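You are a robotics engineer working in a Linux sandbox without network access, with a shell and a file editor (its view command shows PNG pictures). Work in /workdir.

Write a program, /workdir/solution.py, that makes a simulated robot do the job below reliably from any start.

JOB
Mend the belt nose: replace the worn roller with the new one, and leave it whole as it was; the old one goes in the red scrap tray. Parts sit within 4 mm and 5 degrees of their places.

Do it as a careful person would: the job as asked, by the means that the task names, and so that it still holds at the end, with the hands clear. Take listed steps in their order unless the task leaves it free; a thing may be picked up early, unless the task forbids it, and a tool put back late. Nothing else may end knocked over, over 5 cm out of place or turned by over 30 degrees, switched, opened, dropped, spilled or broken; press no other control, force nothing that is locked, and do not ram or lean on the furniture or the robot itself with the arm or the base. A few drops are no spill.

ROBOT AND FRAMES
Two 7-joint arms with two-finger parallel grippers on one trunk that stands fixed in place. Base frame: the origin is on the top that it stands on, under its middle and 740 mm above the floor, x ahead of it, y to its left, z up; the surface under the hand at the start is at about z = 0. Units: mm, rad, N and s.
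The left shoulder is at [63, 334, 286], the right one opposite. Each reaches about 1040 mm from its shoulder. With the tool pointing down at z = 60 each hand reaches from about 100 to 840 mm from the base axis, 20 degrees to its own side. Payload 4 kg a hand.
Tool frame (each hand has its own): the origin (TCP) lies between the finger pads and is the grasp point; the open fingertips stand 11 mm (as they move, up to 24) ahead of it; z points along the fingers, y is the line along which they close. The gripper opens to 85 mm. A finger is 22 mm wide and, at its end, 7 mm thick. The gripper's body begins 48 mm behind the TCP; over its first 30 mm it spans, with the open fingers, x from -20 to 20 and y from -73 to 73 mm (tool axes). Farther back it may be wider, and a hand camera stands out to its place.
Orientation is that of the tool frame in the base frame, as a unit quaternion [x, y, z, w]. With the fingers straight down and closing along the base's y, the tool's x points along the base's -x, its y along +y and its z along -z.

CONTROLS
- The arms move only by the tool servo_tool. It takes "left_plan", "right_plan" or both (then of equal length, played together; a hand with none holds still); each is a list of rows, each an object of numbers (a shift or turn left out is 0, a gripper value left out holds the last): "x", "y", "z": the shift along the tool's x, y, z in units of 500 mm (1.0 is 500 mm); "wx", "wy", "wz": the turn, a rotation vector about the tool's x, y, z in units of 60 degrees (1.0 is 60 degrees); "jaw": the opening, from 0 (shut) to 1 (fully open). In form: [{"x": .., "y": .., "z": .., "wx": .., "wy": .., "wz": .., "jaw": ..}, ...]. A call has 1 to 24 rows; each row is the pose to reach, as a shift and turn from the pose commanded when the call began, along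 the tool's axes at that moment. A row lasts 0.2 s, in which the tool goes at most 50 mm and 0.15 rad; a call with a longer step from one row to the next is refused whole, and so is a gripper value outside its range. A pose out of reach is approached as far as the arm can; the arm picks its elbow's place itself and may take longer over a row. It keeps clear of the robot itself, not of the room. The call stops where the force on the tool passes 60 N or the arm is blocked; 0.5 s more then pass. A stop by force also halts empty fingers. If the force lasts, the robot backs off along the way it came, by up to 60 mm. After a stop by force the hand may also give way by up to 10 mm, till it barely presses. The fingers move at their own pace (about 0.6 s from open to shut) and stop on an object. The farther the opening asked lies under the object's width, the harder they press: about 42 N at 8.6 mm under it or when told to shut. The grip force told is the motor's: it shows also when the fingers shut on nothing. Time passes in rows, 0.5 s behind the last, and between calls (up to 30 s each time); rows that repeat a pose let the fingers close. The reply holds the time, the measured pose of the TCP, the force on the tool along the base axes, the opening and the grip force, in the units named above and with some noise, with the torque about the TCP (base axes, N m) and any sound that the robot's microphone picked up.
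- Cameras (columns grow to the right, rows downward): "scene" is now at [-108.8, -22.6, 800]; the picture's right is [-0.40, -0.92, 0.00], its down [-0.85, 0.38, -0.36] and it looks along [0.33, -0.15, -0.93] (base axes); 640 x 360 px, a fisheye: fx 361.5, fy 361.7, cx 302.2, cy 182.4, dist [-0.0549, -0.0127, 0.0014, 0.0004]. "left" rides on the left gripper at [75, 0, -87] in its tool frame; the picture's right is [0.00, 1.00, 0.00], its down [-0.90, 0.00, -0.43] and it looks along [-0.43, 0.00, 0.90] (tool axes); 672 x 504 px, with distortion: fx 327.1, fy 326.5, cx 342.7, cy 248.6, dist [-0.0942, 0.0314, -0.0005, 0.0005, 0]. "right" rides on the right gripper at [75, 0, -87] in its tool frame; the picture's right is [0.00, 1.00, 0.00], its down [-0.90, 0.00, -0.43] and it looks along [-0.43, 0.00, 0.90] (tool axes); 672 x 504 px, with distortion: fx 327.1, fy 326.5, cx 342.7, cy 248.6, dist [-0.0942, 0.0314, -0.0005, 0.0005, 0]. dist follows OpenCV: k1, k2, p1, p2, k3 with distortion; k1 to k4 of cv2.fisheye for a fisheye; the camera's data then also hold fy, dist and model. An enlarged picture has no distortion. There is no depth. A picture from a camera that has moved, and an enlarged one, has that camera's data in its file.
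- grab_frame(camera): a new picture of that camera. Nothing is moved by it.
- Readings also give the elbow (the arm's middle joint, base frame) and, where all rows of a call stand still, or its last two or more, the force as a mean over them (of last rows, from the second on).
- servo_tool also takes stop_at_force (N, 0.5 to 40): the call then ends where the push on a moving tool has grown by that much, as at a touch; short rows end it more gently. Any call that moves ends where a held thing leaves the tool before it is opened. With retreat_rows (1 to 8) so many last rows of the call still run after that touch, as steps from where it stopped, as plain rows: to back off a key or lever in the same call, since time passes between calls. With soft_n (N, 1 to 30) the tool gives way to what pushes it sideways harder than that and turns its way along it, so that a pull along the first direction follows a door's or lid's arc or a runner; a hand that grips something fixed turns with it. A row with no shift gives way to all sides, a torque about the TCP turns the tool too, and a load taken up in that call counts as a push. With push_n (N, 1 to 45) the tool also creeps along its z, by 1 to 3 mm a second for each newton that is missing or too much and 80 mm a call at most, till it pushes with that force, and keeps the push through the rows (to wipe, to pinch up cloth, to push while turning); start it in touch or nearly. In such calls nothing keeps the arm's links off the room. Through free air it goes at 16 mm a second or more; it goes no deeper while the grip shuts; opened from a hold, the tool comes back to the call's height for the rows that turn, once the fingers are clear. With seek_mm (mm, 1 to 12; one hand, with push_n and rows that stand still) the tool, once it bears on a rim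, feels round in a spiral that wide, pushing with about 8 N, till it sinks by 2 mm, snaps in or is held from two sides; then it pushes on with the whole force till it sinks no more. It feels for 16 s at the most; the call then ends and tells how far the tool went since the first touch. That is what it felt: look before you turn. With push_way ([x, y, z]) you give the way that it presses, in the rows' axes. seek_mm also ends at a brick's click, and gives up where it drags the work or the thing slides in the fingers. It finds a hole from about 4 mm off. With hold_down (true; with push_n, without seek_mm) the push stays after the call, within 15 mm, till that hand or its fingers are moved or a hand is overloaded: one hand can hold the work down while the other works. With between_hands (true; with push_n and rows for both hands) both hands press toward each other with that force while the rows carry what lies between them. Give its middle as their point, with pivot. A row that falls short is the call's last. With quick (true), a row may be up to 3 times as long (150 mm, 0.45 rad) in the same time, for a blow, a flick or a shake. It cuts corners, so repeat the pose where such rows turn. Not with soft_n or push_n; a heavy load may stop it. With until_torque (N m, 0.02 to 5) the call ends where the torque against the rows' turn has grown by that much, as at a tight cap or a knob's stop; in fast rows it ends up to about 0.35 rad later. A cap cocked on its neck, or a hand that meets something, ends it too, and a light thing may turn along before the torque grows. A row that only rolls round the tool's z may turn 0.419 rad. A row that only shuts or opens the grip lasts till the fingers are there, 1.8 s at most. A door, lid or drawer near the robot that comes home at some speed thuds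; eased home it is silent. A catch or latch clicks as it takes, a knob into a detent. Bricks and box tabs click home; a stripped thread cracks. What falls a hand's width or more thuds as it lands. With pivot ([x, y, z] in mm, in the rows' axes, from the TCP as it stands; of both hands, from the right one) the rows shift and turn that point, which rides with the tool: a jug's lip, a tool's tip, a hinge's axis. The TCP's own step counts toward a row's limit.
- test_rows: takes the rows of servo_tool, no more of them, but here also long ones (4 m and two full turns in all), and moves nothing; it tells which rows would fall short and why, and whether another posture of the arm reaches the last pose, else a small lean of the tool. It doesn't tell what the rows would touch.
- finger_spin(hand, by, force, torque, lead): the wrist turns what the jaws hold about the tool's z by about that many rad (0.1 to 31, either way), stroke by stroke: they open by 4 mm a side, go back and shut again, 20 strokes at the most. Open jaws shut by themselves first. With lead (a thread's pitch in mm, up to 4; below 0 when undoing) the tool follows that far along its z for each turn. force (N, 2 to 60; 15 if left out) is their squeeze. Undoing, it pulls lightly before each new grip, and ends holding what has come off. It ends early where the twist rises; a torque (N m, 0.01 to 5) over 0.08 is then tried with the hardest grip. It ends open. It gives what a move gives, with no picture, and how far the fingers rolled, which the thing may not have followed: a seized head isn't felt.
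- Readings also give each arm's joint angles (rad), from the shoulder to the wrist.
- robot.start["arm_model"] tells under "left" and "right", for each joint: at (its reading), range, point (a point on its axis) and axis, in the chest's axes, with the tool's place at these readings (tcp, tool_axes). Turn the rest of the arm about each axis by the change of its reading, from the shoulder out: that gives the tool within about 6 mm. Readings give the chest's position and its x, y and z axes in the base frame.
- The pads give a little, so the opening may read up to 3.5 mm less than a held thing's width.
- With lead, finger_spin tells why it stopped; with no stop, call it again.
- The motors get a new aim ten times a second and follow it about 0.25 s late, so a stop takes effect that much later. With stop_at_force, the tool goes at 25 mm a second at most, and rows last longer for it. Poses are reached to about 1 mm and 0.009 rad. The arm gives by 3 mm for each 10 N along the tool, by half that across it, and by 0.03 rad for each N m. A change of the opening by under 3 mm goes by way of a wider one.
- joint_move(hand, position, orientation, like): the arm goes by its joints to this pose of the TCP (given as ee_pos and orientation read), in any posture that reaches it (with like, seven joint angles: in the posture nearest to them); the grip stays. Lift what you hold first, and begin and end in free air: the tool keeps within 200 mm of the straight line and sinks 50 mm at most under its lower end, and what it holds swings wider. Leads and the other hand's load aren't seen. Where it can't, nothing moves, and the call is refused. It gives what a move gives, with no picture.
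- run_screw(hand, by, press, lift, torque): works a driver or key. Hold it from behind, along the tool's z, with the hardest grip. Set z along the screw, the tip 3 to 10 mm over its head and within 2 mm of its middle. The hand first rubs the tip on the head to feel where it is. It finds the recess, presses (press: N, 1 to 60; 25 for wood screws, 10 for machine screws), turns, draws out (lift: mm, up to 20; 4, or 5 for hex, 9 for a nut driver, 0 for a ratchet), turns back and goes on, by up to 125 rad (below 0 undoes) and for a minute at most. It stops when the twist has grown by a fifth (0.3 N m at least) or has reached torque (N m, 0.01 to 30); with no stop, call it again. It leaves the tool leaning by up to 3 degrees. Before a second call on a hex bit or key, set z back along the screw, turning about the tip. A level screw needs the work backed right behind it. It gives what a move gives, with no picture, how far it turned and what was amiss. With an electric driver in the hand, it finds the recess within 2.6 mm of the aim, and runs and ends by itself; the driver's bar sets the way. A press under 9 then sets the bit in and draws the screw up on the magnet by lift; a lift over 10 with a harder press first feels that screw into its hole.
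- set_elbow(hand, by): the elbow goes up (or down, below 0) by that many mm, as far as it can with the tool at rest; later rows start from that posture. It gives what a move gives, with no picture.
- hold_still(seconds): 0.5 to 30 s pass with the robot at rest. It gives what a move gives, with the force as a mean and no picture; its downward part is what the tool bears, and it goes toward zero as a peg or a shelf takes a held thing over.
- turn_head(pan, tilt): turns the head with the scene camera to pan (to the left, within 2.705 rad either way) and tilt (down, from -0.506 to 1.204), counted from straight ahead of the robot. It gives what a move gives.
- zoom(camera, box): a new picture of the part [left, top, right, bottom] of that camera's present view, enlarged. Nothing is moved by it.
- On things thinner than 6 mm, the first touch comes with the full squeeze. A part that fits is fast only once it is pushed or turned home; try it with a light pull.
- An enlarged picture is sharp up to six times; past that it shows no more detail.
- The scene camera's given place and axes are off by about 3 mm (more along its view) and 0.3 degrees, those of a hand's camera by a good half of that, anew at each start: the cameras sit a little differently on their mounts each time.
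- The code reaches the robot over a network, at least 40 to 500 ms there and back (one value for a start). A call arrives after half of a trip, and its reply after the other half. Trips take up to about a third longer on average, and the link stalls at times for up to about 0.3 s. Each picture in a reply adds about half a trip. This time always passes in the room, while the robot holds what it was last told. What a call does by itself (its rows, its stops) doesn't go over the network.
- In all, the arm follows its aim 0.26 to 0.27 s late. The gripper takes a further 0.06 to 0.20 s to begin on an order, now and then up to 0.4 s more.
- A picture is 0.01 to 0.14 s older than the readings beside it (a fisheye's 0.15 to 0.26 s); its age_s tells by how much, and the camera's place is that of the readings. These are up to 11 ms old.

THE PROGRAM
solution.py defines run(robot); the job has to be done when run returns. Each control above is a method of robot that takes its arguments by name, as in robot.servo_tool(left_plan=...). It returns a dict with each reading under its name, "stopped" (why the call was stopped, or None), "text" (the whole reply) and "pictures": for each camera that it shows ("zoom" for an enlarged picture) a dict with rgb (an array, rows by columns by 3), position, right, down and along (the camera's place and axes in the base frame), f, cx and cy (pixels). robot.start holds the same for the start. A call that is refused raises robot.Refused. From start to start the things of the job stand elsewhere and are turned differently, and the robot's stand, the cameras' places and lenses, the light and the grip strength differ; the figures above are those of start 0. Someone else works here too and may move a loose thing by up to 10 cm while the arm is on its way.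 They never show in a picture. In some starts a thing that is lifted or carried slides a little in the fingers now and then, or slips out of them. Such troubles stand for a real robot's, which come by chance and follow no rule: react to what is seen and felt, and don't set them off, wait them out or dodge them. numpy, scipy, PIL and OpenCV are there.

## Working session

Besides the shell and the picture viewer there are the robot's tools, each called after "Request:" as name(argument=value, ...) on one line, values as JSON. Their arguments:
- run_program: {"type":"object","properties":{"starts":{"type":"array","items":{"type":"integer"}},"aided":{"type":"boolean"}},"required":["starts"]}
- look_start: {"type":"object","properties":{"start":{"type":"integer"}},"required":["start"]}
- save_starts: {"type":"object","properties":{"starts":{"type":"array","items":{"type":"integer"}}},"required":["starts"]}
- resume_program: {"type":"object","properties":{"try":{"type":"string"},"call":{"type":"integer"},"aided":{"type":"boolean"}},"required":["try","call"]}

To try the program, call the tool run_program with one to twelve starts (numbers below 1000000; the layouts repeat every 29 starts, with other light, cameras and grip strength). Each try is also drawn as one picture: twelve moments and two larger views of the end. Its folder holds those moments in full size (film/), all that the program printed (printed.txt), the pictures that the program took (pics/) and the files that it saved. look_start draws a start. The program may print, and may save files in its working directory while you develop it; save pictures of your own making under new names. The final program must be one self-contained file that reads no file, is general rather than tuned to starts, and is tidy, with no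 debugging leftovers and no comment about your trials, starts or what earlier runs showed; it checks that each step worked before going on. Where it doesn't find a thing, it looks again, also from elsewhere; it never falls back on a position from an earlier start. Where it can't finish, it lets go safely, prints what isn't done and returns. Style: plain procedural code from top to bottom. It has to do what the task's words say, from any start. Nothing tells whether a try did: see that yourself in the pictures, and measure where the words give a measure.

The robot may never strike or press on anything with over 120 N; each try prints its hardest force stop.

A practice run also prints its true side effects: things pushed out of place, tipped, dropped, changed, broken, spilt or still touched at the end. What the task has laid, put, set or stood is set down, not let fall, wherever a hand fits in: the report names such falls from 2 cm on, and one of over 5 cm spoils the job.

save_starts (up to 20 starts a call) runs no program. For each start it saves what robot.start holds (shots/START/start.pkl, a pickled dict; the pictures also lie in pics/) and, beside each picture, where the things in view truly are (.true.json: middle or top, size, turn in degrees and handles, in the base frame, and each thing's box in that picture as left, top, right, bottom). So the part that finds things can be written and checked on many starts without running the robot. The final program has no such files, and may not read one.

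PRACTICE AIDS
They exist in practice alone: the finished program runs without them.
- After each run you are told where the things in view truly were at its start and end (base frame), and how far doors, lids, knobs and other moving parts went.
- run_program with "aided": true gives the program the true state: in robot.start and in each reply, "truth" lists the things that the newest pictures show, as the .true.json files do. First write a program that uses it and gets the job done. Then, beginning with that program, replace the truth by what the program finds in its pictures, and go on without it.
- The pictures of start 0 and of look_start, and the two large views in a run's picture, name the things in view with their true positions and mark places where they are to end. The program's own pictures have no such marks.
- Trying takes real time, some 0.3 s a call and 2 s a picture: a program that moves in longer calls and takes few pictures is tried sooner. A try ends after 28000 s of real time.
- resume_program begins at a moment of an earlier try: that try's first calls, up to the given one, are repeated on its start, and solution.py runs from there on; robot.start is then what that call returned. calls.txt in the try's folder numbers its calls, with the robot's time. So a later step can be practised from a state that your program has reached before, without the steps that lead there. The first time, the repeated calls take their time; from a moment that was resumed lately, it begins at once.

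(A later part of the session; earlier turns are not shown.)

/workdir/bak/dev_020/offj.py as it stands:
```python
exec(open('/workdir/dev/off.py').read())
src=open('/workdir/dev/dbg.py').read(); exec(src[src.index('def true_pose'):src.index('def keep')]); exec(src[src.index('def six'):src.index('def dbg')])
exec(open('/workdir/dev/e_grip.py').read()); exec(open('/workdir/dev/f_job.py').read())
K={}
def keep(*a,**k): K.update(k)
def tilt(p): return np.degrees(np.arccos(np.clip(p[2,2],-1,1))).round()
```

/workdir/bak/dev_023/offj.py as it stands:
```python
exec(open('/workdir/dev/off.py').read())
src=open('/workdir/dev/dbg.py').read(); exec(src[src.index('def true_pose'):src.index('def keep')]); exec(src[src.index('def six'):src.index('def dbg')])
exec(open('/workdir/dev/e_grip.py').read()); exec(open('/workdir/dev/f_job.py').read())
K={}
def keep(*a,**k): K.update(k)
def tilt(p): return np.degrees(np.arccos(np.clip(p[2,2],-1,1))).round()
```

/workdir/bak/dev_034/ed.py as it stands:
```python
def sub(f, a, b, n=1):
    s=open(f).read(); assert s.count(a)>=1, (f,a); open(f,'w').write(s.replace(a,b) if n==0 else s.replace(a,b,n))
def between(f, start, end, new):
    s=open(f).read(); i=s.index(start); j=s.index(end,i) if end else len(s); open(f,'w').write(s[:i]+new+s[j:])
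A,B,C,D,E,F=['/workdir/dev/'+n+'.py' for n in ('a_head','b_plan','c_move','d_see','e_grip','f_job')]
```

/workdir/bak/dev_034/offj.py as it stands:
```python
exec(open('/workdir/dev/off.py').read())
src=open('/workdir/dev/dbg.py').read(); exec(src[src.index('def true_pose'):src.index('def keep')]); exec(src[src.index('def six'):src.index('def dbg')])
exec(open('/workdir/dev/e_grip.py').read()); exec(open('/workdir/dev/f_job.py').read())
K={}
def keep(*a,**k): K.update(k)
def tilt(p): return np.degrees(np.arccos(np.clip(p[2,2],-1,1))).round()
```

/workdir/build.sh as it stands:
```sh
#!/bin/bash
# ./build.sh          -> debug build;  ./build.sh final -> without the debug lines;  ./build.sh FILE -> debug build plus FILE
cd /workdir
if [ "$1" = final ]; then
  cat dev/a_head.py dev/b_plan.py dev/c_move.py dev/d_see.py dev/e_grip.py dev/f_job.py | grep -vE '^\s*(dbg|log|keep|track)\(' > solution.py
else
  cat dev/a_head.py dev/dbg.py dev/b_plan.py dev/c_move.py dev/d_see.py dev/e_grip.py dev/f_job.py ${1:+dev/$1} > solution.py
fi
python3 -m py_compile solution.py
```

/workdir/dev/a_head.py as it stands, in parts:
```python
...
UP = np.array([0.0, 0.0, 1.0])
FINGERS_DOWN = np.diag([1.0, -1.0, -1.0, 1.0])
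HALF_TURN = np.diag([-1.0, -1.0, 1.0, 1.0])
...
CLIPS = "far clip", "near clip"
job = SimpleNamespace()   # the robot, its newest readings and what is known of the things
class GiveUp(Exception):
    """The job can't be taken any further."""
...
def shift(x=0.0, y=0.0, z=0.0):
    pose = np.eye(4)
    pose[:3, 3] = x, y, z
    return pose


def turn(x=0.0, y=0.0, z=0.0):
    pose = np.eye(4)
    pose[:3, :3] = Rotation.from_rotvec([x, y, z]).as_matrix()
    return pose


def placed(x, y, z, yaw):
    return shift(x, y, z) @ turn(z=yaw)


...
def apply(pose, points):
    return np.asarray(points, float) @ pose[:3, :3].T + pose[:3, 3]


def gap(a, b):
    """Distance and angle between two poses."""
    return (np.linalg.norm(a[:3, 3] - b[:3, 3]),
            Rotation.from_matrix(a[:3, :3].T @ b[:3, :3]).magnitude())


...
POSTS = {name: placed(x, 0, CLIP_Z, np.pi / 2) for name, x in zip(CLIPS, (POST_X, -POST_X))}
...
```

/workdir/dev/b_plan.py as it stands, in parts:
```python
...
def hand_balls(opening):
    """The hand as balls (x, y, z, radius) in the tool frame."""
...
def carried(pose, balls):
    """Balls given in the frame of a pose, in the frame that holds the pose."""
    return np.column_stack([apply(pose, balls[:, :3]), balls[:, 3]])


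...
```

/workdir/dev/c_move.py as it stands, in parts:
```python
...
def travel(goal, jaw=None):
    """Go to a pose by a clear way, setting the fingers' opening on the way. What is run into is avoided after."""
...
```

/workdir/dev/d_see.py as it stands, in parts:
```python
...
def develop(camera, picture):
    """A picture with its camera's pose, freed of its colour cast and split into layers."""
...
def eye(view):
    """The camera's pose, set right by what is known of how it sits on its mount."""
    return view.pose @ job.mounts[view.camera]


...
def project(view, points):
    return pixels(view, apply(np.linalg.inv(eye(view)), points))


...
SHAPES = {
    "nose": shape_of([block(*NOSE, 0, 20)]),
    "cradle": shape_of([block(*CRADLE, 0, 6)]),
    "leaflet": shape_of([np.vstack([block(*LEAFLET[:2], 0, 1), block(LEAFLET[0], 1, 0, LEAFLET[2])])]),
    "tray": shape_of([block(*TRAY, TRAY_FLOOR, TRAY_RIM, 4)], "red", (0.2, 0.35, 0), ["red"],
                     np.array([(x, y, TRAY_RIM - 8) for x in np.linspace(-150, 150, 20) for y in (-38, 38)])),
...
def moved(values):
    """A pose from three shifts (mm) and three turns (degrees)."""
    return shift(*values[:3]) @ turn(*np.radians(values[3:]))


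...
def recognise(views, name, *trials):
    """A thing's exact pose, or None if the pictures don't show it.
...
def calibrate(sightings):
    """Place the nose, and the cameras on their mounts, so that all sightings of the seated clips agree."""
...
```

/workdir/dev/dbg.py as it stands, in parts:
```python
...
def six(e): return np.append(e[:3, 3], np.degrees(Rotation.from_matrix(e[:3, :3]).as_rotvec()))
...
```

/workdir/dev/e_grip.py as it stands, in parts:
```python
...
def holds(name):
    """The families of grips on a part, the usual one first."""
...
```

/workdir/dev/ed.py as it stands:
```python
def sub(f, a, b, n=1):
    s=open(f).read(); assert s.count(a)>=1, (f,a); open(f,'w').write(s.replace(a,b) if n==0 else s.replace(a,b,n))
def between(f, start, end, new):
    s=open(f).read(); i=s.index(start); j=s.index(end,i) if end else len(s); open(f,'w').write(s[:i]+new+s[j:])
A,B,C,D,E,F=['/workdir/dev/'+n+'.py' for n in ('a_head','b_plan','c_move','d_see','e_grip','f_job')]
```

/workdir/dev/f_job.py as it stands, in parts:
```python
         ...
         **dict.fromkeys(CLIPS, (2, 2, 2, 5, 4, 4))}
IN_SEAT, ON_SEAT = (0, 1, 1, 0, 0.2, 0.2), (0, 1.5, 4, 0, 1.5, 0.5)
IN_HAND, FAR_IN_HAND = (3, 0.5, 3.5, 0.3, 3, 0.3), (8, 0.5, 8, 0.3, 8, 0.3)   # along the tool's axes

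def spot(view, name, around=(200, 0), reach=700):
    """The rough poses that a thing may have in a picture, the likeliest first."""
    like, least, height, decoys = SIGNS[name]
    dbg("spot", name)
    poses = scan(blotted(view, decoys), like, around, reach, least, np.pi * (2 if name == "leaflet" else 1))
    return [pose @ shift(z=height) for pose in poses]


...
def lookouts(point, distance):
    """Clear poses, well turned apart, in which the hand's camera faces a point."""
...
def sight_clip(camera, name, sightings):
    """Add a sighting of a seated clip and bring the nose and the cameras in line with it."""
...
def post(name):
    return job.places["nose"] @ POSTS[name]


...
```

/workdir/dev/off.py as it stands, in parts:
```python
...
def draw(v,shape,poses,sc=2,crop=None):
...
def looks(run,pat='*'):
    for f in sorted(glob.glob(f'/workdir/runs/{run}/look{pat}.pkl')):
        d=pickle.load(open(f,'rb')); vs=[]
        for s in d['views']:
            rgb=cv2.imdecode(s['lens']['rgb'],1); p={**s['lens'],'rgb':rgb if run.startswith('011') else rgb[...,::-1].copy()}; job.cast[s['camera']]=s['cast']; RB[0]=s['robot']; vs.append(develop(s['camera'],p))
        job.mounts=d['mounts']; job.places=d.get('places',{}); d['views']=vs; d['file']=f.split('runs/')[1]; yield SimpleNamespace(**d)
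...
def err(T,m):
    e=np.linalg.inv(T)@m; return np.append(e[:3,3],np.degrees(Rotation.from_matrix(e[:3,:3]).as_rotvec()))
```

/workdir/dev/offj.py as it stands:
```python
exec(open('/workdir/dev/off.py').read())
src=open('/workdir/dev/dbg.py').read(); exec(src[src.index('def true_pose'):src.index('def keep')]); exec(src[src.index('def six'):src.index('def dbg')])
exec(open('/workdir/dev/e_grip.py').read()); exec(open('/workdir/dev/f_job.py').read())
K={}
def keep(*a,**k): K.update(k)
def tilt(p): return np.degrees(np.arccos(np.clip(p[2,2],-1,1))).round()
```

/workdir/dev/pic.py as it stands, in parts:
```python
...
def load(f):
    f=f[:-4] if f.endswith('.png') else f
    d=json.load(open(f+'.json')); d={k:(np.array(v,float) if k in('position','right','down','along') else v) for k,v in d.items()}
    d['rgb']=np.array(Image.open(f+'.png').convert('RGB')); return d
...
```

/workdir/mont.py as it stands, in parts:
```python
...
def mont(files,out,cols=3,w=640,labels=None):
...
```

View /tmp/m1.png

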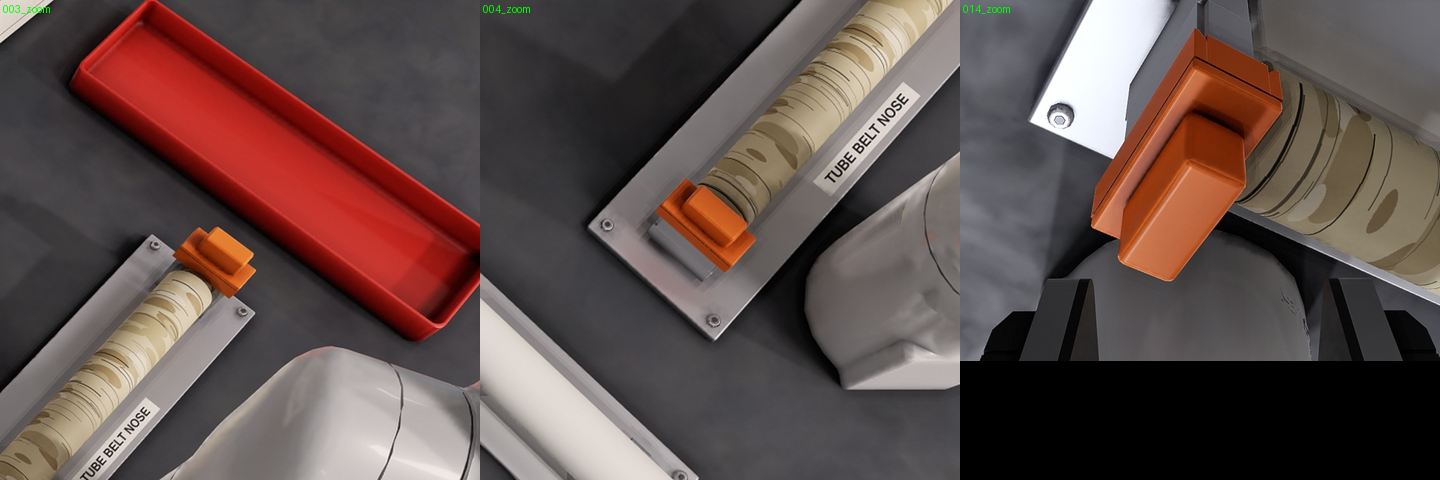

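```bash
cd /workdir && cat > dev/treplay.py <<'E'
# treplay.py RUN : redo the head's part of the survey on the pictures of a try
exec(open('/workdir/dev/offj.py').read())
run=glob.glob(f'/workdir/runs/{sys.argv[1]}*')[0]
P=lambda n: load(glob.glob(f'{run}/pics/{n:03d}_*.png')[0])
job.hand='right'
S=develop('scene',P(2))
develop('right',load(run+'/pics/000_right.png'))
job.places={}
TRUE=placed(187.4,-307.6,0,np.radians(-45))
poses=spot(S,'nose'); 
for p in poses: print('nose',err(TRUE,min(p,p@HALF_TURN,key=lambda q:gap(q,TRUE)[1])))
p=poses[0]; job.places['nose']=min(p,p@HALF_TURN,key=lambda q:gap(q,TRUE)[1])
sightings=[]; ims=[]
for n,cam,name in ((3,'scene',CLIPS[0]),(4,'scene',CLIPS[1]),(14,'right',CLIPS[1])):
    v=develop(cam,P(n)); g=post(name)
    pose=recognise([v],name,([g],(5,5,2,0,0,2)))
    print(n,name,'guess',err(TRUE@POSTS[name],g),'fit',err(TRUE@POSTS[name],K['pose']),K['support'].round(2)*100,K['fill'],pose is not None)
    ims.append(draw(v,SHAPES[name],[K['pose'],g],1))
    if pose is not None:
        sightings.append((v,name,np.linalg.inv(eye(v))@pose)); calibrate(sightings)
        print('   nose',err(TRUE,job.places['nose']),six(job.mounts['scene']))
mont(ims,'/tmp/m1.png',3,480)
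E
grep -n "keep(" dev/d_see.py; OMP_NUM_THREADS=1 python3 dev/treplay.py 034_start426; cat runs/034_start426/pics/002_scene.json runs/034_start425/pics/002_scene.json
```

```text
353:        keep("fit " + name, views, name=name, guess=guesses[0], trials=trials, spread=spread, pose=best.pose, support=best.support, fill=best.fill, taken=(best.support >= needed).all() and best.fill > 0.6 and best.merit > to_beat)
nose [3.4 2.1 0.  0.  0.  1. ]
3 far clip guess [ 4.4 -3.3  0.   0.   0.   1. ] fit [-0.4 -1.8 -0.1  0.   0.   0.4] [80. 92. 90.] 1.0 True
   nose [ 2.3 -0.6  0.   0.   0.   0.4] [-0.1 -0.2  0.1  0.  -0.  -0. ]
4 near clip guess [-1.6 -2.3  0.   0.   0.   0.4] fit [-0.2 -4.   0.2  0.   0.   0.1] [82. 95. 89.] 1.0 True
   nose [ 6.7 -0.7  0.   0.   0.   0.1] [-0.3 -0.  -2.5  0.2  0.1 -0. ]
14 near clip guess [-1.  -6.7  0.   0.   0.   0.1] fit [ 2.7  0.9 -1.2  0.   0.  -0.2] [92. 95. 96.] 1.0 True
   nose [ 0.5  1.9  0.   0.   0.  -0.1] [-5.4  0.7 -5.   0.1 -0.   0.2]
{"position": [-104.0, -0.0, 800.1], "right": [0.0002, -1.0, 0.0], "down": [-0.9316, -0.0001, -0.3635], "along": [0.3635, 0.0001, -0.9316], "f": 361.5, "cx": 302.2, "cy": 182.4, "fy": 361.7, "dist": [-0.0549, -0.0127, 0.0014, 0.0004], "model": "fisheye", "age_s": 0.193}{"position": [-104.0, 0.0, 800.0], "right": [-0.0006, -1.0, 0.0], "down": [-0.9319, 0.0006, -0.3628], "along": [0.3628, -0.0002, -0.9319], "f": 361.5, "cx": 302.2, "cy": 182.4, "fy": 361.7, "dist": [-0.0549, -0.0127, 0.0014, 0.0004], "model": "fisheye", "age_s": 0.191}
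```

View /tmp/m1.png

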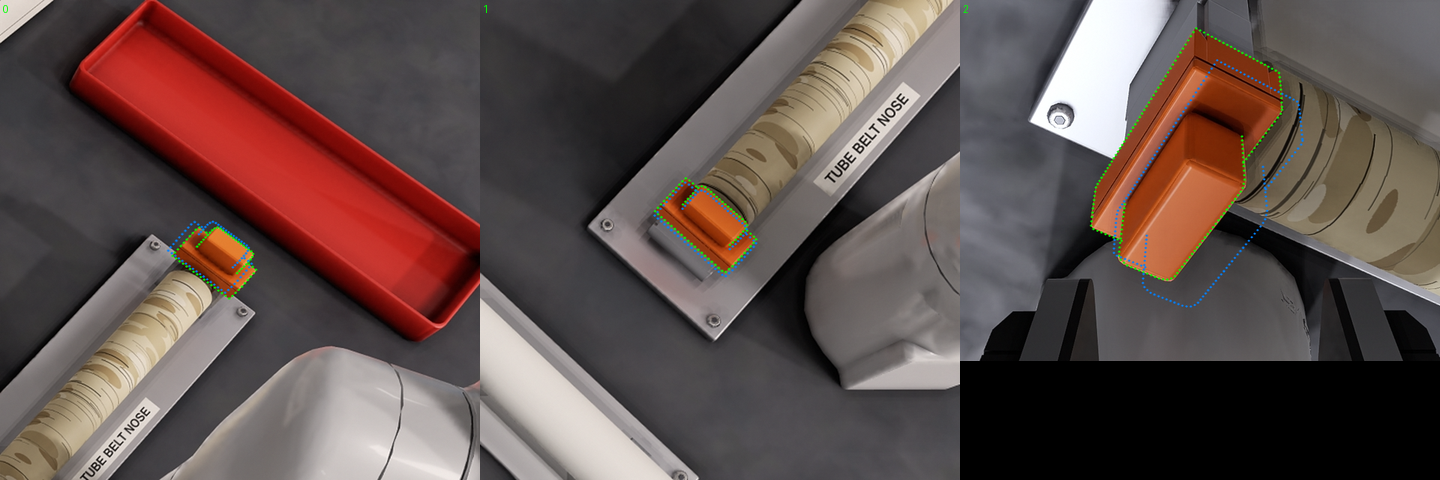

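```bash
cd /workdir && cat >> dev/treplay.py <<'E'
if len(sys.argv)>2:
    job.places['nose']=min(p,p@HALF_TURN,key=lambda q:gap(q,TRUE)[1]); job.mounts={c:np.eye(4) for c in('scene','left','right')}
    calibrate(sightings[:1]); calibrate(sightings[:2]); g=post(name); ims=[]
    print(P(14)['rgb'].shape)
    for castpic in ('000','006','009'):
      develop('right',load(run+f'/pics/{castpic}_right.png'))
      for d in range(4):
        v=develop('right',P(14))
        # the tool: camera place known, axes from the lookout family
        best=None
        for yaw in np.radians(np.arange(0,360,15)):
          for lean in (0,-.25,.25,-.5,.5):
            T=placed(*(g[:3,3]+17*UP),yaw)@turn(y=lean)@FINGERS_DOWN@shift(z=-75)
            e=np.linalg.norm(apply(T,[75,0,-87])-v.pose[:3,3])
            if best is None or e<best[0]: best=(e,T,yaw,lean)
        v.robot=carried(best[1],hand_balls(36))
        gg=shift(*np.random.default_rng(d).normal(size=3)*.1*(d>0))@g
        pose=recognise([v],name,([gg],(5,5,2,0,0,2)))
        print(castpic,job.cast['right'].round(3)*100,np.round(best[0],1),best[2:],'fit',err(TRUE@POSTS[name],K['pose']),K['support'].round(2)*100,K['fill'],pose is not None)
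        ims.append(draw(v,SHAPES[name],[K['pose'],gg],1))
    mont(ims,'/tmp/m1.png',4,360)
E
OMP_NUM_THREADS=1 python3 dev/treplay.py 034_start426 x
```

```text
nose [3.4 2.1 0.  0.  0.  1. ]
3 far clip guess [ 4.4 -3.3  0.   0.   0.   1. ] fit [-0.4 -1.8 -0.1  0.   0.   0.4] [80. 92. 90.] 1.0 True
   nose [ 2.3 -0.6  0.   0.   0.   0.4] [-0.1 -0.2  0.1  0.  -0.  -0. ]
4 near clip guess [-1.6 -2.3  0.   0.   0.   0.4] fit [-0.2 -4.   0.2  0.   0.   0.1] [82. 95. 89.] 1.0 True
   nose [ 6.7 -0.7  0.   0.   0.   0.1] [-0.3 -0.  -2.5  0.2  0.1 -0. ]
14 near clip guess [-1.  -6.7  0.   0.   0.   0.1] fit [ 2.7  0.9 -1.2  0.   0.  -0.2] [92. 95. 96.] 1.0 True
   nose [ 0.5  1.9  0.   0.   0.  -0.1] [-5.4  0.7 -5.   0.1 -0.   0.2]
(506, 672, 3)
000 [ 97.2  97.6 105.4] 1.3 (np.float64(1.3089969389957472), 0.25) fit [ 2.7  0.9 -1.2  0.   0.  -0.2] [92. 95. 96.] 1.0 True
000 [ 97.2  97.6 105.4] 1.3 (np.float64(1.3089969389957472), 0.25) fit [ 3.1  1.2 -0.5  0.   0.  -0.1] [90. 96. 96.] 1.0 True
000 [ 97.2  97.6 105.4] 1.3 (np.float64(1.3089969389957472), 0.25) fit [-2.6  1.4  0.4  0.   0.   0.1] [31. 54. 56.] 1.0 False
000 [ 97.2  97.6 105.4] 1.3 (np.float64(1.3089969389957472), 0.25) fit [-2.5  1.5  0.6  0.   0.   0.1] [30. 53. 55.] 1.0 False
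006 [ 98.1  98.1 104.5] 1.3 (np.float64(1.3089969389957472), 0.25) fit [ 3.1  1.2 -0.4  0.   0.  -0.1] [91. 96. 96.] 1.0 True
006 [ 98.1  98.1 104.5] 1.3 (np.float64(1.3089969389957472), 0.25) fit [ 3.1  1.2 -0.4  0.   0.  -0.1] [91. 96. 96.] 1.0 True
006 [ 98.1  98.1 104.5] 1.3 (np.float64(1.3089969389957472), 0.25) fit [-2.6  1.4  0.5  0.   0.   0.1] [30. 53. 55.] 1.0 False
006 [ 98.1  98.1 104.5] 1.3 (np.float64(1.3089969389957472), 0.25) fit [-2.7  1.4  0.3  0.   0.   0.1] [31. 54. 56.] 1.0 False
009 [ 98.   98.1 104.5] 1.3 (np.float64(1.3089969389957472), 0.25) fit [-2.7  1.3  0.2  0.   0.   0.1] [31. 55. 56.] 1.0 False
009 [ 98.   98.1 104.5] 1.3 (np.float64(1.3089969389957472), 0.25) fit [ 3.1  1.1 -0.5  0.   0.  -0.1] [90. 96. 96.] 1.0 True
009 [ 98.   98.1 104.5] 1.3 (np.float64(1.3089969389957472), 0.25) fit [-2.6  1.4  0.5  0.   0.   0.1] [31. 54. 55.] 1.0 False
009 [ 98.   98.1 104.5] 1.3 (np.float64(1.3089969389957472), 0.25) fit [-2.6  1.4  0.5  0.   0.   0.1] [31. 54. 55.] 1.0 False
```

```bash
cd /workdir && ls runs | awk -F_ '{print $1}' | uniq -c | tail -14; ls runs/025_*/ | sed -n 1,30p; nproc; cat dev/tall.py; grep -n "def survey" -A24 dev/f_job.py; grep -n "def sight_clip" -A10 dev/f_job.py
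```

```text
     12 020
      6 021
      6 022
     12 023
     12 024
     12 025
     12 026
     12 027
      1 028
      1 029
      1 030
      8 032
     12 033
     12 034
runs/025_start273/:
calls.txt
film
film.png
log.txt
look01_fit_far_clip.pkl
look02_fit_near_clip.pkl
look03_fit_tray.pkl
look04_fit_tray.pkl
look05_fit_new_roller.pkl
look06_fit_near_clip.pkl
look07_fit_far_clip.pkl
look08_fit_far_clip.pkl
look09_fit_far_clip.pkl
look10_fit_far_clip.pkl
look11_fit_far_clip.pkl
look12_fit_far_clip.pkl
look13_fit_near_clip.pkl
look14_fit_near_clip.pkl
look15_fit_near_clip.pkl
look16_fit_near_clip.pkl
look17_fit_worn_roller.pkl
look18_fit_worn_roller.pkl
look19_fit_tray.pkl
look20_fit_tray.pkl
look21_fit_worn_roller.pkl
look22_fit_tray.pkl
look23_fit_tray.pkl
look24_fit_new_roller.pkl
look25_fit_new_roller.pkl
2
# re-run the saved non-held looks through the present identify/check_place logic
exec(open('/workdir/dev/offj.py').read())
from multiprocessing import Pool
T={}; KS=[]
def tool(h=None): return T['t']
def keep(*a,**k): KS.append(k)
def rough(L,name):
    r=spot(L.views[-1],name,L.pose[:2,3],60)
    return at_heights(L.views[-1],r[0],HEIGHTS[name]) if r else [placed(*L.guess[:2,3],0,yaw_of(L.guess))]
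def one(run):
    out=[]; prev=None
    for L in looks(run,'*'+sys.argv[1]):
        if not hasattr(L,'name') or L.held==L.name or len(L.views)<1 or prev==L.time: continue
        prev=L.time; T['t']=L.tool; job.held=L.held; name=L.name
        gs,sp=L.trials[0] if hasattr(L,'trials') else (getattr(L,'guesses',[L.guess]),L.spread)
        if name in CLIPS and sp[0]==5: continue
        globals()['pictures']=lambda *a: L.views
        KS.clear(); t=time.time()
        if len(gs)>=4 and name not in CLIPS or name not in L.places or len(sys.argv)>4: p=identify(name,gs if name not in CLIPS else rough(L,name)); how='id'
        else:
            job.survey=SimpleNamespace(pose=shift(-105,0,800),camera='scene'); job.places=dict(L.places)
            globals()['find']=lambda *a: None
            p=job.places[name] if check_place(name) else None; how='ck'
        def err(p):
            Tp=true_pose(L.truth,name,p)
            if Tp is None: return np.zeros(4)
            if name in CLIPS:
                e=apply(p,[0,0,17])-apply(Tp,[0,0,17]); tt=min([t for t in L.truth if t['name']=='keeper clip'],key=lambda t:np.linalg.norm(p[:3,3]-t['centre']))['tilt']
                return np.append(e,(tilt(p)-tt)/2)
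            return np.append((p[:3,3]-Tp[:3,3])@Tp[:3,:3],np.degrees(wrap(yaw_of(p)-yaw_of(Tp),np.pi)))
        out.append((L.file[:19],how,None if p is None else err(p),'old',err(L.pose),[(int(k['taken']),*(k['support'][:3]*100).astype(int).tolist(),round(float(k['fill']),1)) for k in KS],round(time.time()-t,1)))
    return out
runs=[r.split('/')[-1] for p in sys.argv[2].split(',') for r in sorted(glob.glob('/workdir/runs/'+p+'*'))]
R=[o for x in Pool(2).imap(one,runs) for o in x]
lim=float(sys.argv[3]); W=np.array([0.5 if 'worn' in sys.argv[1] else 1,1,1,1])
for o in R:
    if o[2] is None and (np.abs(o[4])*W).max()<15 or o[2] is not None and (np.abs(o[2])*W).max()>lim or (np.abs(o[4])*W).max()>lim and o[2] is not None: print(re.sub(r'\s+',' ',' '.join(map(str,o))))
print(len(R),'second trial',np.mean([len(o[5])>1 for o in R]).round(2),'second taken',np.mean([len(o[5])>1 and o[5][1][0] for o in R]).round(2),'cpu',np.mean([o[-1] for o in R]))
133:def survey():
134-    """Find all the things; then gauge the nose from close by, with the hand turned several ways."""
135-    find_nose()
136-    sightings = []
137-    for name in CLIPS:
138-        sight_clip("scene", name, sightings)
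139-    for leaflet in spot(job.survey, "leaflet")[:1]:
140-        job.places["leaflet"] = leaflet
141-    for name in ("tray", NEW):
142-        find(name, seat(), [job.survey])
143-    under = placed(*job.places[NEW][:2, 3], 0, yaw_of(job.places[NEW]))
144-    job.places["cradle"] = [*spot(job.survey, "cradle", under[:2, 3], 250), under][0]
145-    rough = job.places["nose"]
146-    for name in reversed(CLIPS):
147-        for pose in lookouts(post(name)[:3, 3] + 17 * UP, 75):
148-            with suppress(Blocked):
149-                travel(pose, holds(name)[0].gape)
150-                sight_clip(job.hand, name, sightings)
151-        if not any(view.camera == job.hand and seen == name for view, seen, _ in sightings):
152-            raise GiveUp(f"the {name} can't be seen on its post")
153-    for name in {"leaflet", "tray", "cradle", NEW} & set(job.places):
154-        job.places[name] = job.places["nose"] @ np.linalg.inv(rough) @ job.places[name]
155-
156-
157-# ---------------------------------------------------------------- handling parts
123:def sight_clip(camera, name, sightings):
124-    """Add a sighting of a seated clip and bring the nose and the cameras in line with it."""
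125-    view = close_up(camera, apply(post(name), SHAPES[name].corners))
126-    pose = recognise([view], name, ([post(name)], (5, 5, 2, 0, 0, 2)))
127-    if pose is not None:
128-        sightings.append((view, name, np.linalg.inv(eye(view)) @ pose))
129-        calibrate(sightings)
130-    job.places.update({WORN: seat(), **{clip: post(clip) for clip in CLIPS}})
131-
132-
133-def survey():
```

```bash
cd /workdir && cat > dev/tsight.py <<'E'
# how well a seated clip is sighted from a guess that is off
exec(open('/workdir/dev/offj.py').read())
from multiprocessing import Pool
W=(5,5,2,0,0,2)
def v_old(v,n,g): return recognise([v],n,([g],W))
def v_ring(v,n,g): return recognise([v],n,([g],W),([g@shift(x,y) for x,y in product((-6,6),repeat=2)],W))
def v_ring3(v,n,g): return recognise([v],n,([g],W),([g@shift(x,y) for x,y in product((-8,0,8),repeat=2)],(3,3,2,0,0,2)))
def v_tum(v,n,g):
    return recognise([v],n,([g],W),([g@shift(x,y) for x,y in product((-5,5),repeat=2)],(3,3,2,0,0,2)))
V=[v_old,v_ring,v_ring3,v_tum]
def one(run):
    out=[]; rng=np.random.default_rng(int(run.split('start')[1])); seen=set()
    for L in looks(run,'0[1-9]*clip'):
        if L.spread[0]!=5 or not L.taken or not L.views or (L.name,L.views[0].camera) in seen: continue
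        seen.add((L.name,L.views[0].camera))
        for off in (8,12):
            a=rng.uniform(0,6.28); g=L.pose@moved([off*np.cos(a),off*np.sin(a),rng.normal()*1.5,0,0,rng.normal()*.7]); row=[]
            for f in V:
                t=time.time(); p=f(L.views[0],L.name,g)
                if p is None: row+=[np.nan,time.time()-t]
                else:
                    c=SHAPES[L.name].corners[::17]; v=L.views[0]
                    row+=[np.abs(project(v,apply(p,c))-project(v,apply(L.pose,c))).max(),time.time()-t]
            out.append([L.views[0].camera=='scene',off,*row])
    return out
runs=[r.split('/')[-1] for p in sys.argv[1].split(',') for r in sorted(glob.glob('/workdir/runs/'+p+'*'))]
R=np.array([o for x in Pool(2).imap(one,runs) for o in x])
for sc in (0,1):
  for off in (8,12):
    r=R[(R[:,0]==sc)&(R[:,1]==off)]
    print('scene' if sc else 'hand',off,len(r),[(f.__name__,'miss',int(np.isnan(r[:,2+2*k]).sum()),'wrong',int((r[:,2+2*k]>6).sum()),'max',float(np.nanmax(r[:,2+2*k]).round(1)),'t',float(r[:,3+2*k].mean().round(2))) for k,f in enumerate(V)])
E
time OMP_NUM_THREADS=1 python3 dev/tsight.py 023,025,032
```

```text
multiprocessing.pool.RemoteTraceback: 
"""
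Traceback (most recent call last):
  File "/workdir/dev/tsight.py", line 14, in one
    if L.spread[0]!=5 or not L.taken or not L.views or (L.name,L.views[0].camera) in seen: continue
                             ^^^^^^^
AttributeError: 'types.SimpleNamespace' object has no attribute 'taken'
"""

The above exception was the direct cause of the following exception:

Traceback (most recent call last):
  File "/workdir/dev/tsight.py", line 27, in <module>
    R=np.array([o for x in Pool(2).imap(one,runs) for o in x])
                           ~~~~~~~~~~~~^^^^^^^^^^
AttributeError: 'types.SimpleNamespace' object has no attribute 'taken'

real	0m1.527s
user	0m0.921s
sys	0m0.381s
```

```bash
cd /workdir && sed -i 's/or not L.taken or/or L.support[:3].min()<.75 or/' dev/tsight.py && time OMP_NUM_THREADS=1 timeout 560 python3 dev/tsight.py 023,025,032
```

```text
hand 8 50 [('v_old', 'miss', 0, 'wrong', 0, 'max', 0.5, 't', 0.16), ('v_ring', 'miss', 0, 'wrong', 0, 'max', 0.5, 't', 0.15), ('v_ring3', 'miss', 0, 'wrong', 0, 'max', 0.5, 't', 0.16), ('v_tum', 'miss', 0, 'wrong', 0, 'max', 0.5, 't', 0.15)]
hand 12 50 [('v_old', 'miss', 1, 'wrong', 0, 'max', 0.9, 't', 0.16), ('v_ring', 'miss', 0, 'wrong', 0, 'max', 0.9, 't', 0.17), ('v_ring3', 'miss', 0, 'wrong', 0, 'max', 0.9, 't', 0.18), ('v_tum', 'miss', 0, 'wrong', 0, 'max', 0.9, 't', 0.17)]
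scene 8 56 [('v_old', 'miss', 0, 'wrong', 0, 'max', 0.8, 't', 0.09), ('v_ring', 'miss', 0, 'wrong', 0, 'max', 0.8, 't', 0.09), ('v_ring3', 'miss', 0, 'wrong', 0, 'max', 0.8, 't', 0.09), ('v_tum', 'miss', 0, 'wrong', 0, 'max', 0.8, 't', 0.09)]
scene 12 56 [('v_old', 'miss', 0, 'wrong', 0, 'max', 0.7, 't', 0.09), ('v_ring', 'miss', 0, 'wrong', 0, 'max', 0.7, 't', 0.09), ('v_ring3', 'miss', 0, 'wrong', 0, 'max', 0.7, 't', 0.09), ('v_tum', 'miss', 0, 'wrong', 0, 'max', 0.7, 't', 0.09)]
real	0m56.279s
user	1m48.612s
sys	0m0.732s
```

```bash
cd /workdir && python3 - <<'E'
exec(open('dev/ed.py').read())
sub(F,'''    pose = recognise([view], name, ([post(name)], (5, 5, 2, 0, 0, 2)))
''','''    around = [post(name) @ shift(x, y) for x, y in product((-6, 6), repeat=2)]
    pose = recognise([view], name, ([post(name)], ON_POST), (around, ON_POST))
''')
sub(F,'''IN_SEAT, ON_SEAT = (0, 1, 1, 0, 0.2, 0.2), (0, 1.5, 4, 0, 1.5, 0.5)
''','''IN_SEAT, ON_SEAT, ON_POST = (0, 1, 1, 0, 0.2, 0.2), (0, 1.5, 4, 0, 1.5, 0.5), (5, 5, 2, 0, 0, 2)
''')
sub(F,'''def survey():
    """Find all the things; then gauge the nose from close by, with the hand turned several ways."""
''','''def gauge_clip(name, sightings):
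    """Sight a seated clip with the hand turned several ways: from close by, and from farther off if that fails."""
    before = len(sightings)
    for distance in (75, 100, 140, 200):
        for pose in lookouts(post(name)[:3, 3] + 17 * UP, distance):
            with suppress(Blocked):
                travel(pose, holds(name)[0].gape)
                sight_clip(job.hand, name, sightings)
        if len(sightings) > before:
            return
    raise GiveUp(f"the {name} can't be seen on its post")


def survey():
    """Find all the things; then gauge the nose with the hand's camera."""
''')
between(F,'''        for pose in lookouts(post(name)[:3, 3] + 17 * UP, 75):''','''    for name in {"leaflet", "tray", "cradle", NEW}''','''        gauge_clip(name, sightings)
''')
E
sed -i 's/pose=recognise(\[v\],name,(\[gg\],(5,5,2,0,0,2)))/pose=recognise([v],name,([gg],ON_POST),([gg@shift(x,y) for x,y in product((-6,6),repeat=2)],ON_POST))/' dev/treplay.py
OMP_NUM_THREADS=1 python3 dev/treplay.py 034_start426 x | tail -12 | cut -c1-30,72-; sed -n 120,170p dev/f_job.py; cat dev/t_off.py; cat dev/theld.py
```

```text
000 [ 97.2  97.6 105.4] 1.3 (n[ 2.7  0.9 -1.2  0.   0.  -0.2] [92. 95. 96.] 1.0 True
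000 [ 97.2  97.6 105.4] 1.3 (n[ 3.1  1.2 -0.5  0.   0.  -0.1] [90. 96. 96.] 1.0 True
000 [ 97.2  97.6 105.4] 1.3 (n[ 3.2  1.2 -0.4  0.   0.  -0.1] [90. 96. 96.] 1.0 True
000 [ 97.2  97.6 105.4] 1.3 (n[ 3.2  1.2 -0.4  0.   0.  -0.1] [92. 97. 96.] 1.0 True
006 [ 98.1  98.1 104.5] 1.3 (n[ 3.1  1.2 -0.4  0.   0.  -0.1] [91. 96. 96.] 1.0 True
006 [ 98.1  98.1 104.5] 1.3 (n[ 3.1  1.2 -0.4  0.   0.  -0.1] [91. 96. 96.] 1.0 True
006 [ 98.1  98.1 104.5] 1.3 (n[ 2.6  0.8 -1.4  0.   0.  -0.3] [95. 96. 97.] 1.0 True
006 [ 98.1  98.1 104.5] 1.3 (n[ 3.2  1.2 -0.4  0.   0.  -0.1] [91. 96. 96.] 1.0 True
009 [ 98.   98.1 104.5] 1.3 (n[ 2.6  0.8 -1.4  0.   0.  -0.3] [95. 96. 97.] 1.0 True
009 [ 98.   98.1 104.5] 1.3 (n[ 3.1  1.1 -0.5  0.   0.  -0.1] [90. 96. 96.] 1.0 True
009 [ 98.   98.1 104.5] 1.3 (n[ 2.6  0.8 -1.4  0.   0.  -0.3] [95. 96. 97.] 1.0 True
009 [ 98.   98.1 104.5] 1.3 (n[ 3.2  1.2 -0.4  0.   0.  -0.1] [91. 96. 96.] 1.0 True
    raise GiveUp("the belt nose can't be found")


def sight_clip(camera, name, sightings):
    """Add a sighting of a seated clip and bring the nose and the cameras in line with it."""
    view = close_up(camera, apply(post(name), SHAPES[name].corners))
    around = [post(name) @ shift(x, y) for x, y in product((-6, 6), repeat=2)]
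    pose = recognise([view], name, ([post(name)], ON_POST), (around, ON_POST))
    if pose is not None:
        sightings.append((view, name, np.linalg.inv(eye(view)) @ pose))
        calibrate(sightings)
    job.places.update({WORN: seat(), **{clip: post(clip) for clip in CLIPS}})


def gauge_clip(name, sightings):
    """Sight a seated clip with the hand turned several ways: from close by, and from farther off if that fails."""
    before = len(sightings)
    for distance in (75, 100, 140, 200):
        for pose in lookouts(post(name)[:3, 3] + 17 * UP, distance):
            with suppress(Blocked):
                travel(pose, holds(name)[0].gape)
                sight_clip(job.hand, name, sightings)
        if len(sightings) > before:
            return
    raise GiveUp(f"the {name} can't be seen on its post")


def survey():
    """Find all the things; then gauge the nose with the hand's camera."""
    find_nose()
    sightings = []
    for name in CLIPS:
        sight_clip("scene", name, sightings)
    for leaflet in spot(job.survey, "leaflet")[:1]:
        job.places["leaflet"] = leaflet
    for name in ("tray", NEW):
        find(name, seat(), [job.survey])
    under = placed(*job.places[NEW][:2, 3], 0, yaw_of(job.places[NEW]))
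    job.places["cradle"] = [*spot(job.survey, "cradle", under[:2, 3], 250), under][0]
    rough = job.places["nose"]
    for name in reversed(CLIPS):
        gauge_clip(name, sightings)
    for name in {"leaflet", "tray", "cradle", NEW} & set(job.places):
        job.places[name] = job.places["nose"] @ np.linalg.inv(rough) @ job.places[name]


# ---------------------------------------------------------------- handling parts

def post(name):
    return job.places["nose"] @ POSTS[name]



_bring = bring
RNG = np.random.default_rng()


def bring(goal, above):
    goal = _bring(goal, above)
    if job.held == NEW and goal[2, 3] > 35:
        off = RNG.choice([-1, 1]) * RNG.uniform(3.5, 5.5), RNG.normal() * 0.8, 0
        dbg("OFFSET", off)
        goal = shift(*seat()[:3, :3] @ off) @ goal
    return goal
exec(open('/workdir/dev/offj.py').read())
from multiprocessing import Pool
T={}
def tool(h=None): return T['t']
def one(run):
    out=[]; first={}
    for L in looks(run,'*'+sys.argv[1]):
        if not hasattr(L,'name') or L.held!=L.name: first={}; continue
        T['t']=L.tool; job.held=L.name
        first.setdefault(L.name,np.linalg.inv(L.tool)@L.guess); g=L.tool@first[L.name]
        job.grip=np.linalg.inv(first[L.name]); t=time.time()
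        pictures_=L.views
        globals()['pictures']=lambda *a: L.views
        ok=check_grip()
        p=L.tool@np.linalg.inv(job.grip); Tp=true_pose(L.truth,L.name,p)
        e=six(np.linalg.inv(Tp)@p)[[0,1,2,5]]; e0=six(np.linalg.inv(true_pose(L.truth,L.name,L.pose))@L.pose)[[0,1,2,5]]
        out.append((L.file[:20],ok,e,e0,six(np.linalg.inv(g)@p),(K['support'][:3]*100).astype(int),round(K['fill'],2),round(time.time()-t,1)))
    return out
runs=[r.split('/')[-1] for p in sys.argv[2].split(',') for r in sorted(glob.glob('/workdir/runs/'+p+'*'))]
R=[o for x in Pool(2).imap(one,runs) for o in x]
lim=float(sys.argv[3]) if len(sys.argv)>3 else 1.5
for o in R:
    if not o[1] or np.abs(o[2][[0,1]]).max()>lim or np.abs(o[3][[0,1]]).max()>lim or np.abs(o[4][4])>3: print(re.sub(r'\s+',' ',' '.join(map(str,o))))
E=np.array([o[2] for o in R]); E0=np.array([o[3] for o in R])
print(len(R),'mean',E.mean(0),'rms',np.sqrt((E**2).mean(0)).round(2).tolist(),'med',np.median(abs(E),0).round(2).tolist(),'old med',np.median(abs(E0),0).round(2).tolist(),'cpu',np.mean([o[-1] for o in R]))
```

```bash
cd /workdir && OMP_NUM_THREADS=1 python3 dev/theld.py new_roller 020,023,025,032 2 2>&1 | cut -c1-200; OMP_NUM_THREADS=1 python3 dev/tall.py new_roller 025,032 4 | cut -c1-220
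```

```text
020_start179/look22_ True [-0.8 -0.2 -0.4 -0.1] [ 8.9 0.6 -2.7 -0.3] [-2.3 -0. -7.3 0. 7.4 -0. ] [83 90 85] 0.98 2.4
020_start179/look23_ True [-0.1 -0. -0.5 0.7] [6.4 2.7 4.5 1.8] [-2.8 -0. -7.3 0. 12.7 -0. ] [74 86 78] 0.94 5.1
020_start179/look24_ True [-0.1 0.1 -0.5 2.2] [11.3 4.5 4.7 5. ] [-3.2 -0. -6.7 0.1 23.7 -0.1] [74 90 80] 0.87 4.7
020_start179/look25_ True [-0.1 0.1 -0.5 2.2] [12.2 8.2 13.2 6.1] [-3.2 -0. -6.7 0.1 23.7 -0.1] [74 90 80] 0.87 4.7
020_start179/look26_ True [ 0.2 -0.8 -1.3 3. ] [-1. 8.3 13.4 8.1] [-2.4 -0. -8.1 0.1 25. -0.1] [69 83 74] 0.89 5.1
020_start179/look27_ True [ 0.2 -0.8 -1.3 3. ] [14.2 15.3 21.5 8. ] [-2.4 -0. -8.1 0.1 25. -0.1] [69 83 74] 0.89 5.3
020_start179/look28_ True [ 0.3 -0.4 -0.9 -0.1] [ 4.4 0.6 25.5 1.1] [-2.6 -0. -8.2 0. 17.8 -0. ] [97 89 93] 0.94 2.7
020_start179/look29_ True [ 0.3 -0.4 -0.9 -0.1] [ 0.3 0.2 -0.9 -0.6] [-2.6 -0. -8.2 0. 17.8 -0. ] [97 89 93] 0.94 3.2
020_start180/look21_ True [ 0.1 -0.6 -1.1 1.2] [-11.6 0.3 -0.6 1.2] [-0.1 0. -3.1 0. 3.8 0. ] [88 85 86] 0.84 2.3
020_start180/look22_ True [ 0.1 -0.2 -0.7 -0.7] [ 6. -1.3 -2.2 -2.5] [-0.1 0. -2.7 -0. -6.6 -0. ] [87 90 86] 0.87 2.5
020_start180/look23_ True [ 0.1 -0.2 -0.7 -0.7] [ 0.2 0.5 -1. -1.5] [-0.1 0. -2.7 -0. -6.6 -0. ] [87 90 86] 0.87 2.7
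023_start234/look21_ True [-0.8 -0.2 -0.6 1.2] [-0.8 -0.1 -0.7 1.2] [ 0.8 0. -1.1 0. 4.5 -0. ] [93 90 91] 0.88 2.5
032_start228/look29_ True [-2.5 0. -0.5 -0.4] [-2.5 0.9 -0.1 -0.3] [-7.9 -0. -1.4 0. 0.7 0. ] [76 88 85] 0.74 7.7
032_start228/look30_ True [-2.5 0. -0.5 -0.4] [-2.5 0.9 -0.1 -0.3] [-7.9 -0. -1.4 0. 0.7 0. ] [76 88 85] 0.74 8.9
032_start257/look39_ True [ 6.4 0.1 -0. -0. ] [ 6.5 -0.3 -0.3 -0.2] [17.9 -0. 8.1 0. 0.6 -0. ] [66 89 80] 0.84 6.3
032_start257/look40_ True [ 6.4 0.1 -0. -0. ] [ 4.6 -0.4 -0.1 -0.1] [17.9 -0. 8.1 0. 0.6 -0. ] [66 89 80] 0.84 6.9
032_start257/look41_ True [ 4.3 -0.2 -1.3 -1.8] [-1.1 -0.7 0.1 -2.3] [16. -0. 4.9 0. 8.8 0. ] [89 78 83] 0.72 8.0
032_start257/look42_ True [ 4.3 -0.2 -1.3 -1.8] [-1. -0.6 -0.1 -2.4] [16. -0. 4.9 0. 8.8 0. ] [89 78 83] 0.72 7.5
032_start257/look43_ True [-0.6 0.4 1. -1.9] [-0.7 -0.1 0.9 -2.8] [10.5 -0. 6.2 -0. 12.3 -0. ] [78 88 85] 0.75 7.2
032_start257/look44_ True [-0.6 0.4 1. -1.9] [-0.6 -0.1 0.8 -2.8] [10.5 -0. 6.2 -0. 12.3 -0. ] [78 88 85] 0.75 6.6
032_start257/look45_ True [-0.5 -0.1 -0. -2.3] [ 3.1 -0.6 -0.9 -2.9] [10.6 -0. 5.7 0. 14. 0. ] [83 89 87] 0.62 6.2
032_start257/look46_ True [-0.5 -0.1 -0. -2.3] [-0.4 -0.6 -0.5 -2.9] [10.6 -0. 5.7 0. 14. 0. ] [83 89 87] 0.62 7.0
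032_start257/look47_ True [-1.1 -0.2 -1. 0.3] [-1. -0.7 -1. -0.4] [ 9.7 0. 5.3 0. 14.3 0. ] [88 90 85] 0.91 2.5
63 mean [ 0.  -0.1 -0.6 -0. ] rms [1.55, 0.35, 0.8, 0.99] med [0.52, 0.2, 0.64, 0.26] old med [0.71, 0.58, 0.77, 0.32] cpu 3.8666666666666667
025_start273/look05 id [ 1.9 -5.1 -3. -0.3] old [ 1.9 -5.1 -3. -0.3] [(1, 84, 86, 84, 1.0)] 2.9
025_start274/look05 id [5.7 3.2 0.5 0.2] old [5.7 3.2 0.6 0.2] [(1, 89, 91, 89, 1.0)] 2.7
025_start275/look05 id [ 1.9 -5.3 -1.8 -0. ] old [ 2. -5.1 -1. -0. ] [(1, 87, 89, 86, 1.0)] 2.4
025_start291/look05 id [ 4.6 -3.1 4.4 0.1] old [ 3.4 -3. 1.2 0.1] [(1, 92, 90, 89, 1.0)] 2.3
025_start292/look05 id [-6.1 -1.2 2.3 0.2] old [-6.1 -1.2 2.5 0.2] [(1, 95, 90, 91, 1.0)] 2.8
025_start293/look05 id [-1.4 -4. 1.8 -0.1] old [-1.4 -4.3 0.8 -0.2] [(1, 91, 97, 93, 1.0)] 2.2
025_start294/look28 ck [ 1.2 0.9 -0.4 -0.1] old [ 1.2 1.1 5.3 -0.1] [(1, 49, 83, 69, 0.9), (0, 50, 83, 70, 0.9)] 0.4
025_start294/look29 id [ 9.8 1. 0.1 -0.2] old [ 9.4 1. 0.3 -0.1] [(0, 49, 86, 69, 0.9), (1, 55, 87, 74, 0.9)] 6.6
032_start170/look10 id None old [-1.6 11.6 12.9 13.5] [(0, 35, 40, 24, 0.6), (0, 49, 68, 66, 0.8)] 5.2
032_start228/look08 id [-1.6 -4.5 5.4 0.1] old [-3.3 18.8 7.8 10.1] [(0, 47, 44, 21, 0.2), (1, 81, 77, 74, 0.6)] 5.2
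032_start228/look28 id [5.7 0.8 0.7 0. ] old [5.7 0.8 0.9 0.1] [(1, 73, 94, 92, 1.0)] 2.1
032_start257/look37 id [-11. 1.3 -7.8 0.2] old [-11.2 1.3 -8. 0.2] [(1, 70, 80, 84, 1.0), (0, 64, 89, 85, 1.0)] 4.7
032_start286/look05 id [ 3.4 -2.9 17.7 2.1] old [-4. -4.7 20.9 2.3] [(0, 74, 57, 56, 1.0), (1, 68, 84, 56, 1.0)] 3.7
71 second trial 0.56 second taken 0.04 cpu 2.515492957746479
```

```bash
cd /workdir && ./build.sh final && awk 'length>120' solution.py; grep -nE 'dbg|keep\(|track\(|open\(|pickle|truth' solution.py; wc -l solution.py
```

```text
929:def in_the_open(tools, balls):
937:    return np.min([in_the_open(rest @ kind.grips, kind.balls) + extra for rest, extra in ways], axis=0)
973:        cost = kind.extra + onward + in_the_open(rest @ kind.grips, kind.balls)
1002:        if extra + in_the_open((rest @ job.grip)[None], job.kind.balls)[0] > min(total for total, _ in options):
1420 solution.py
```

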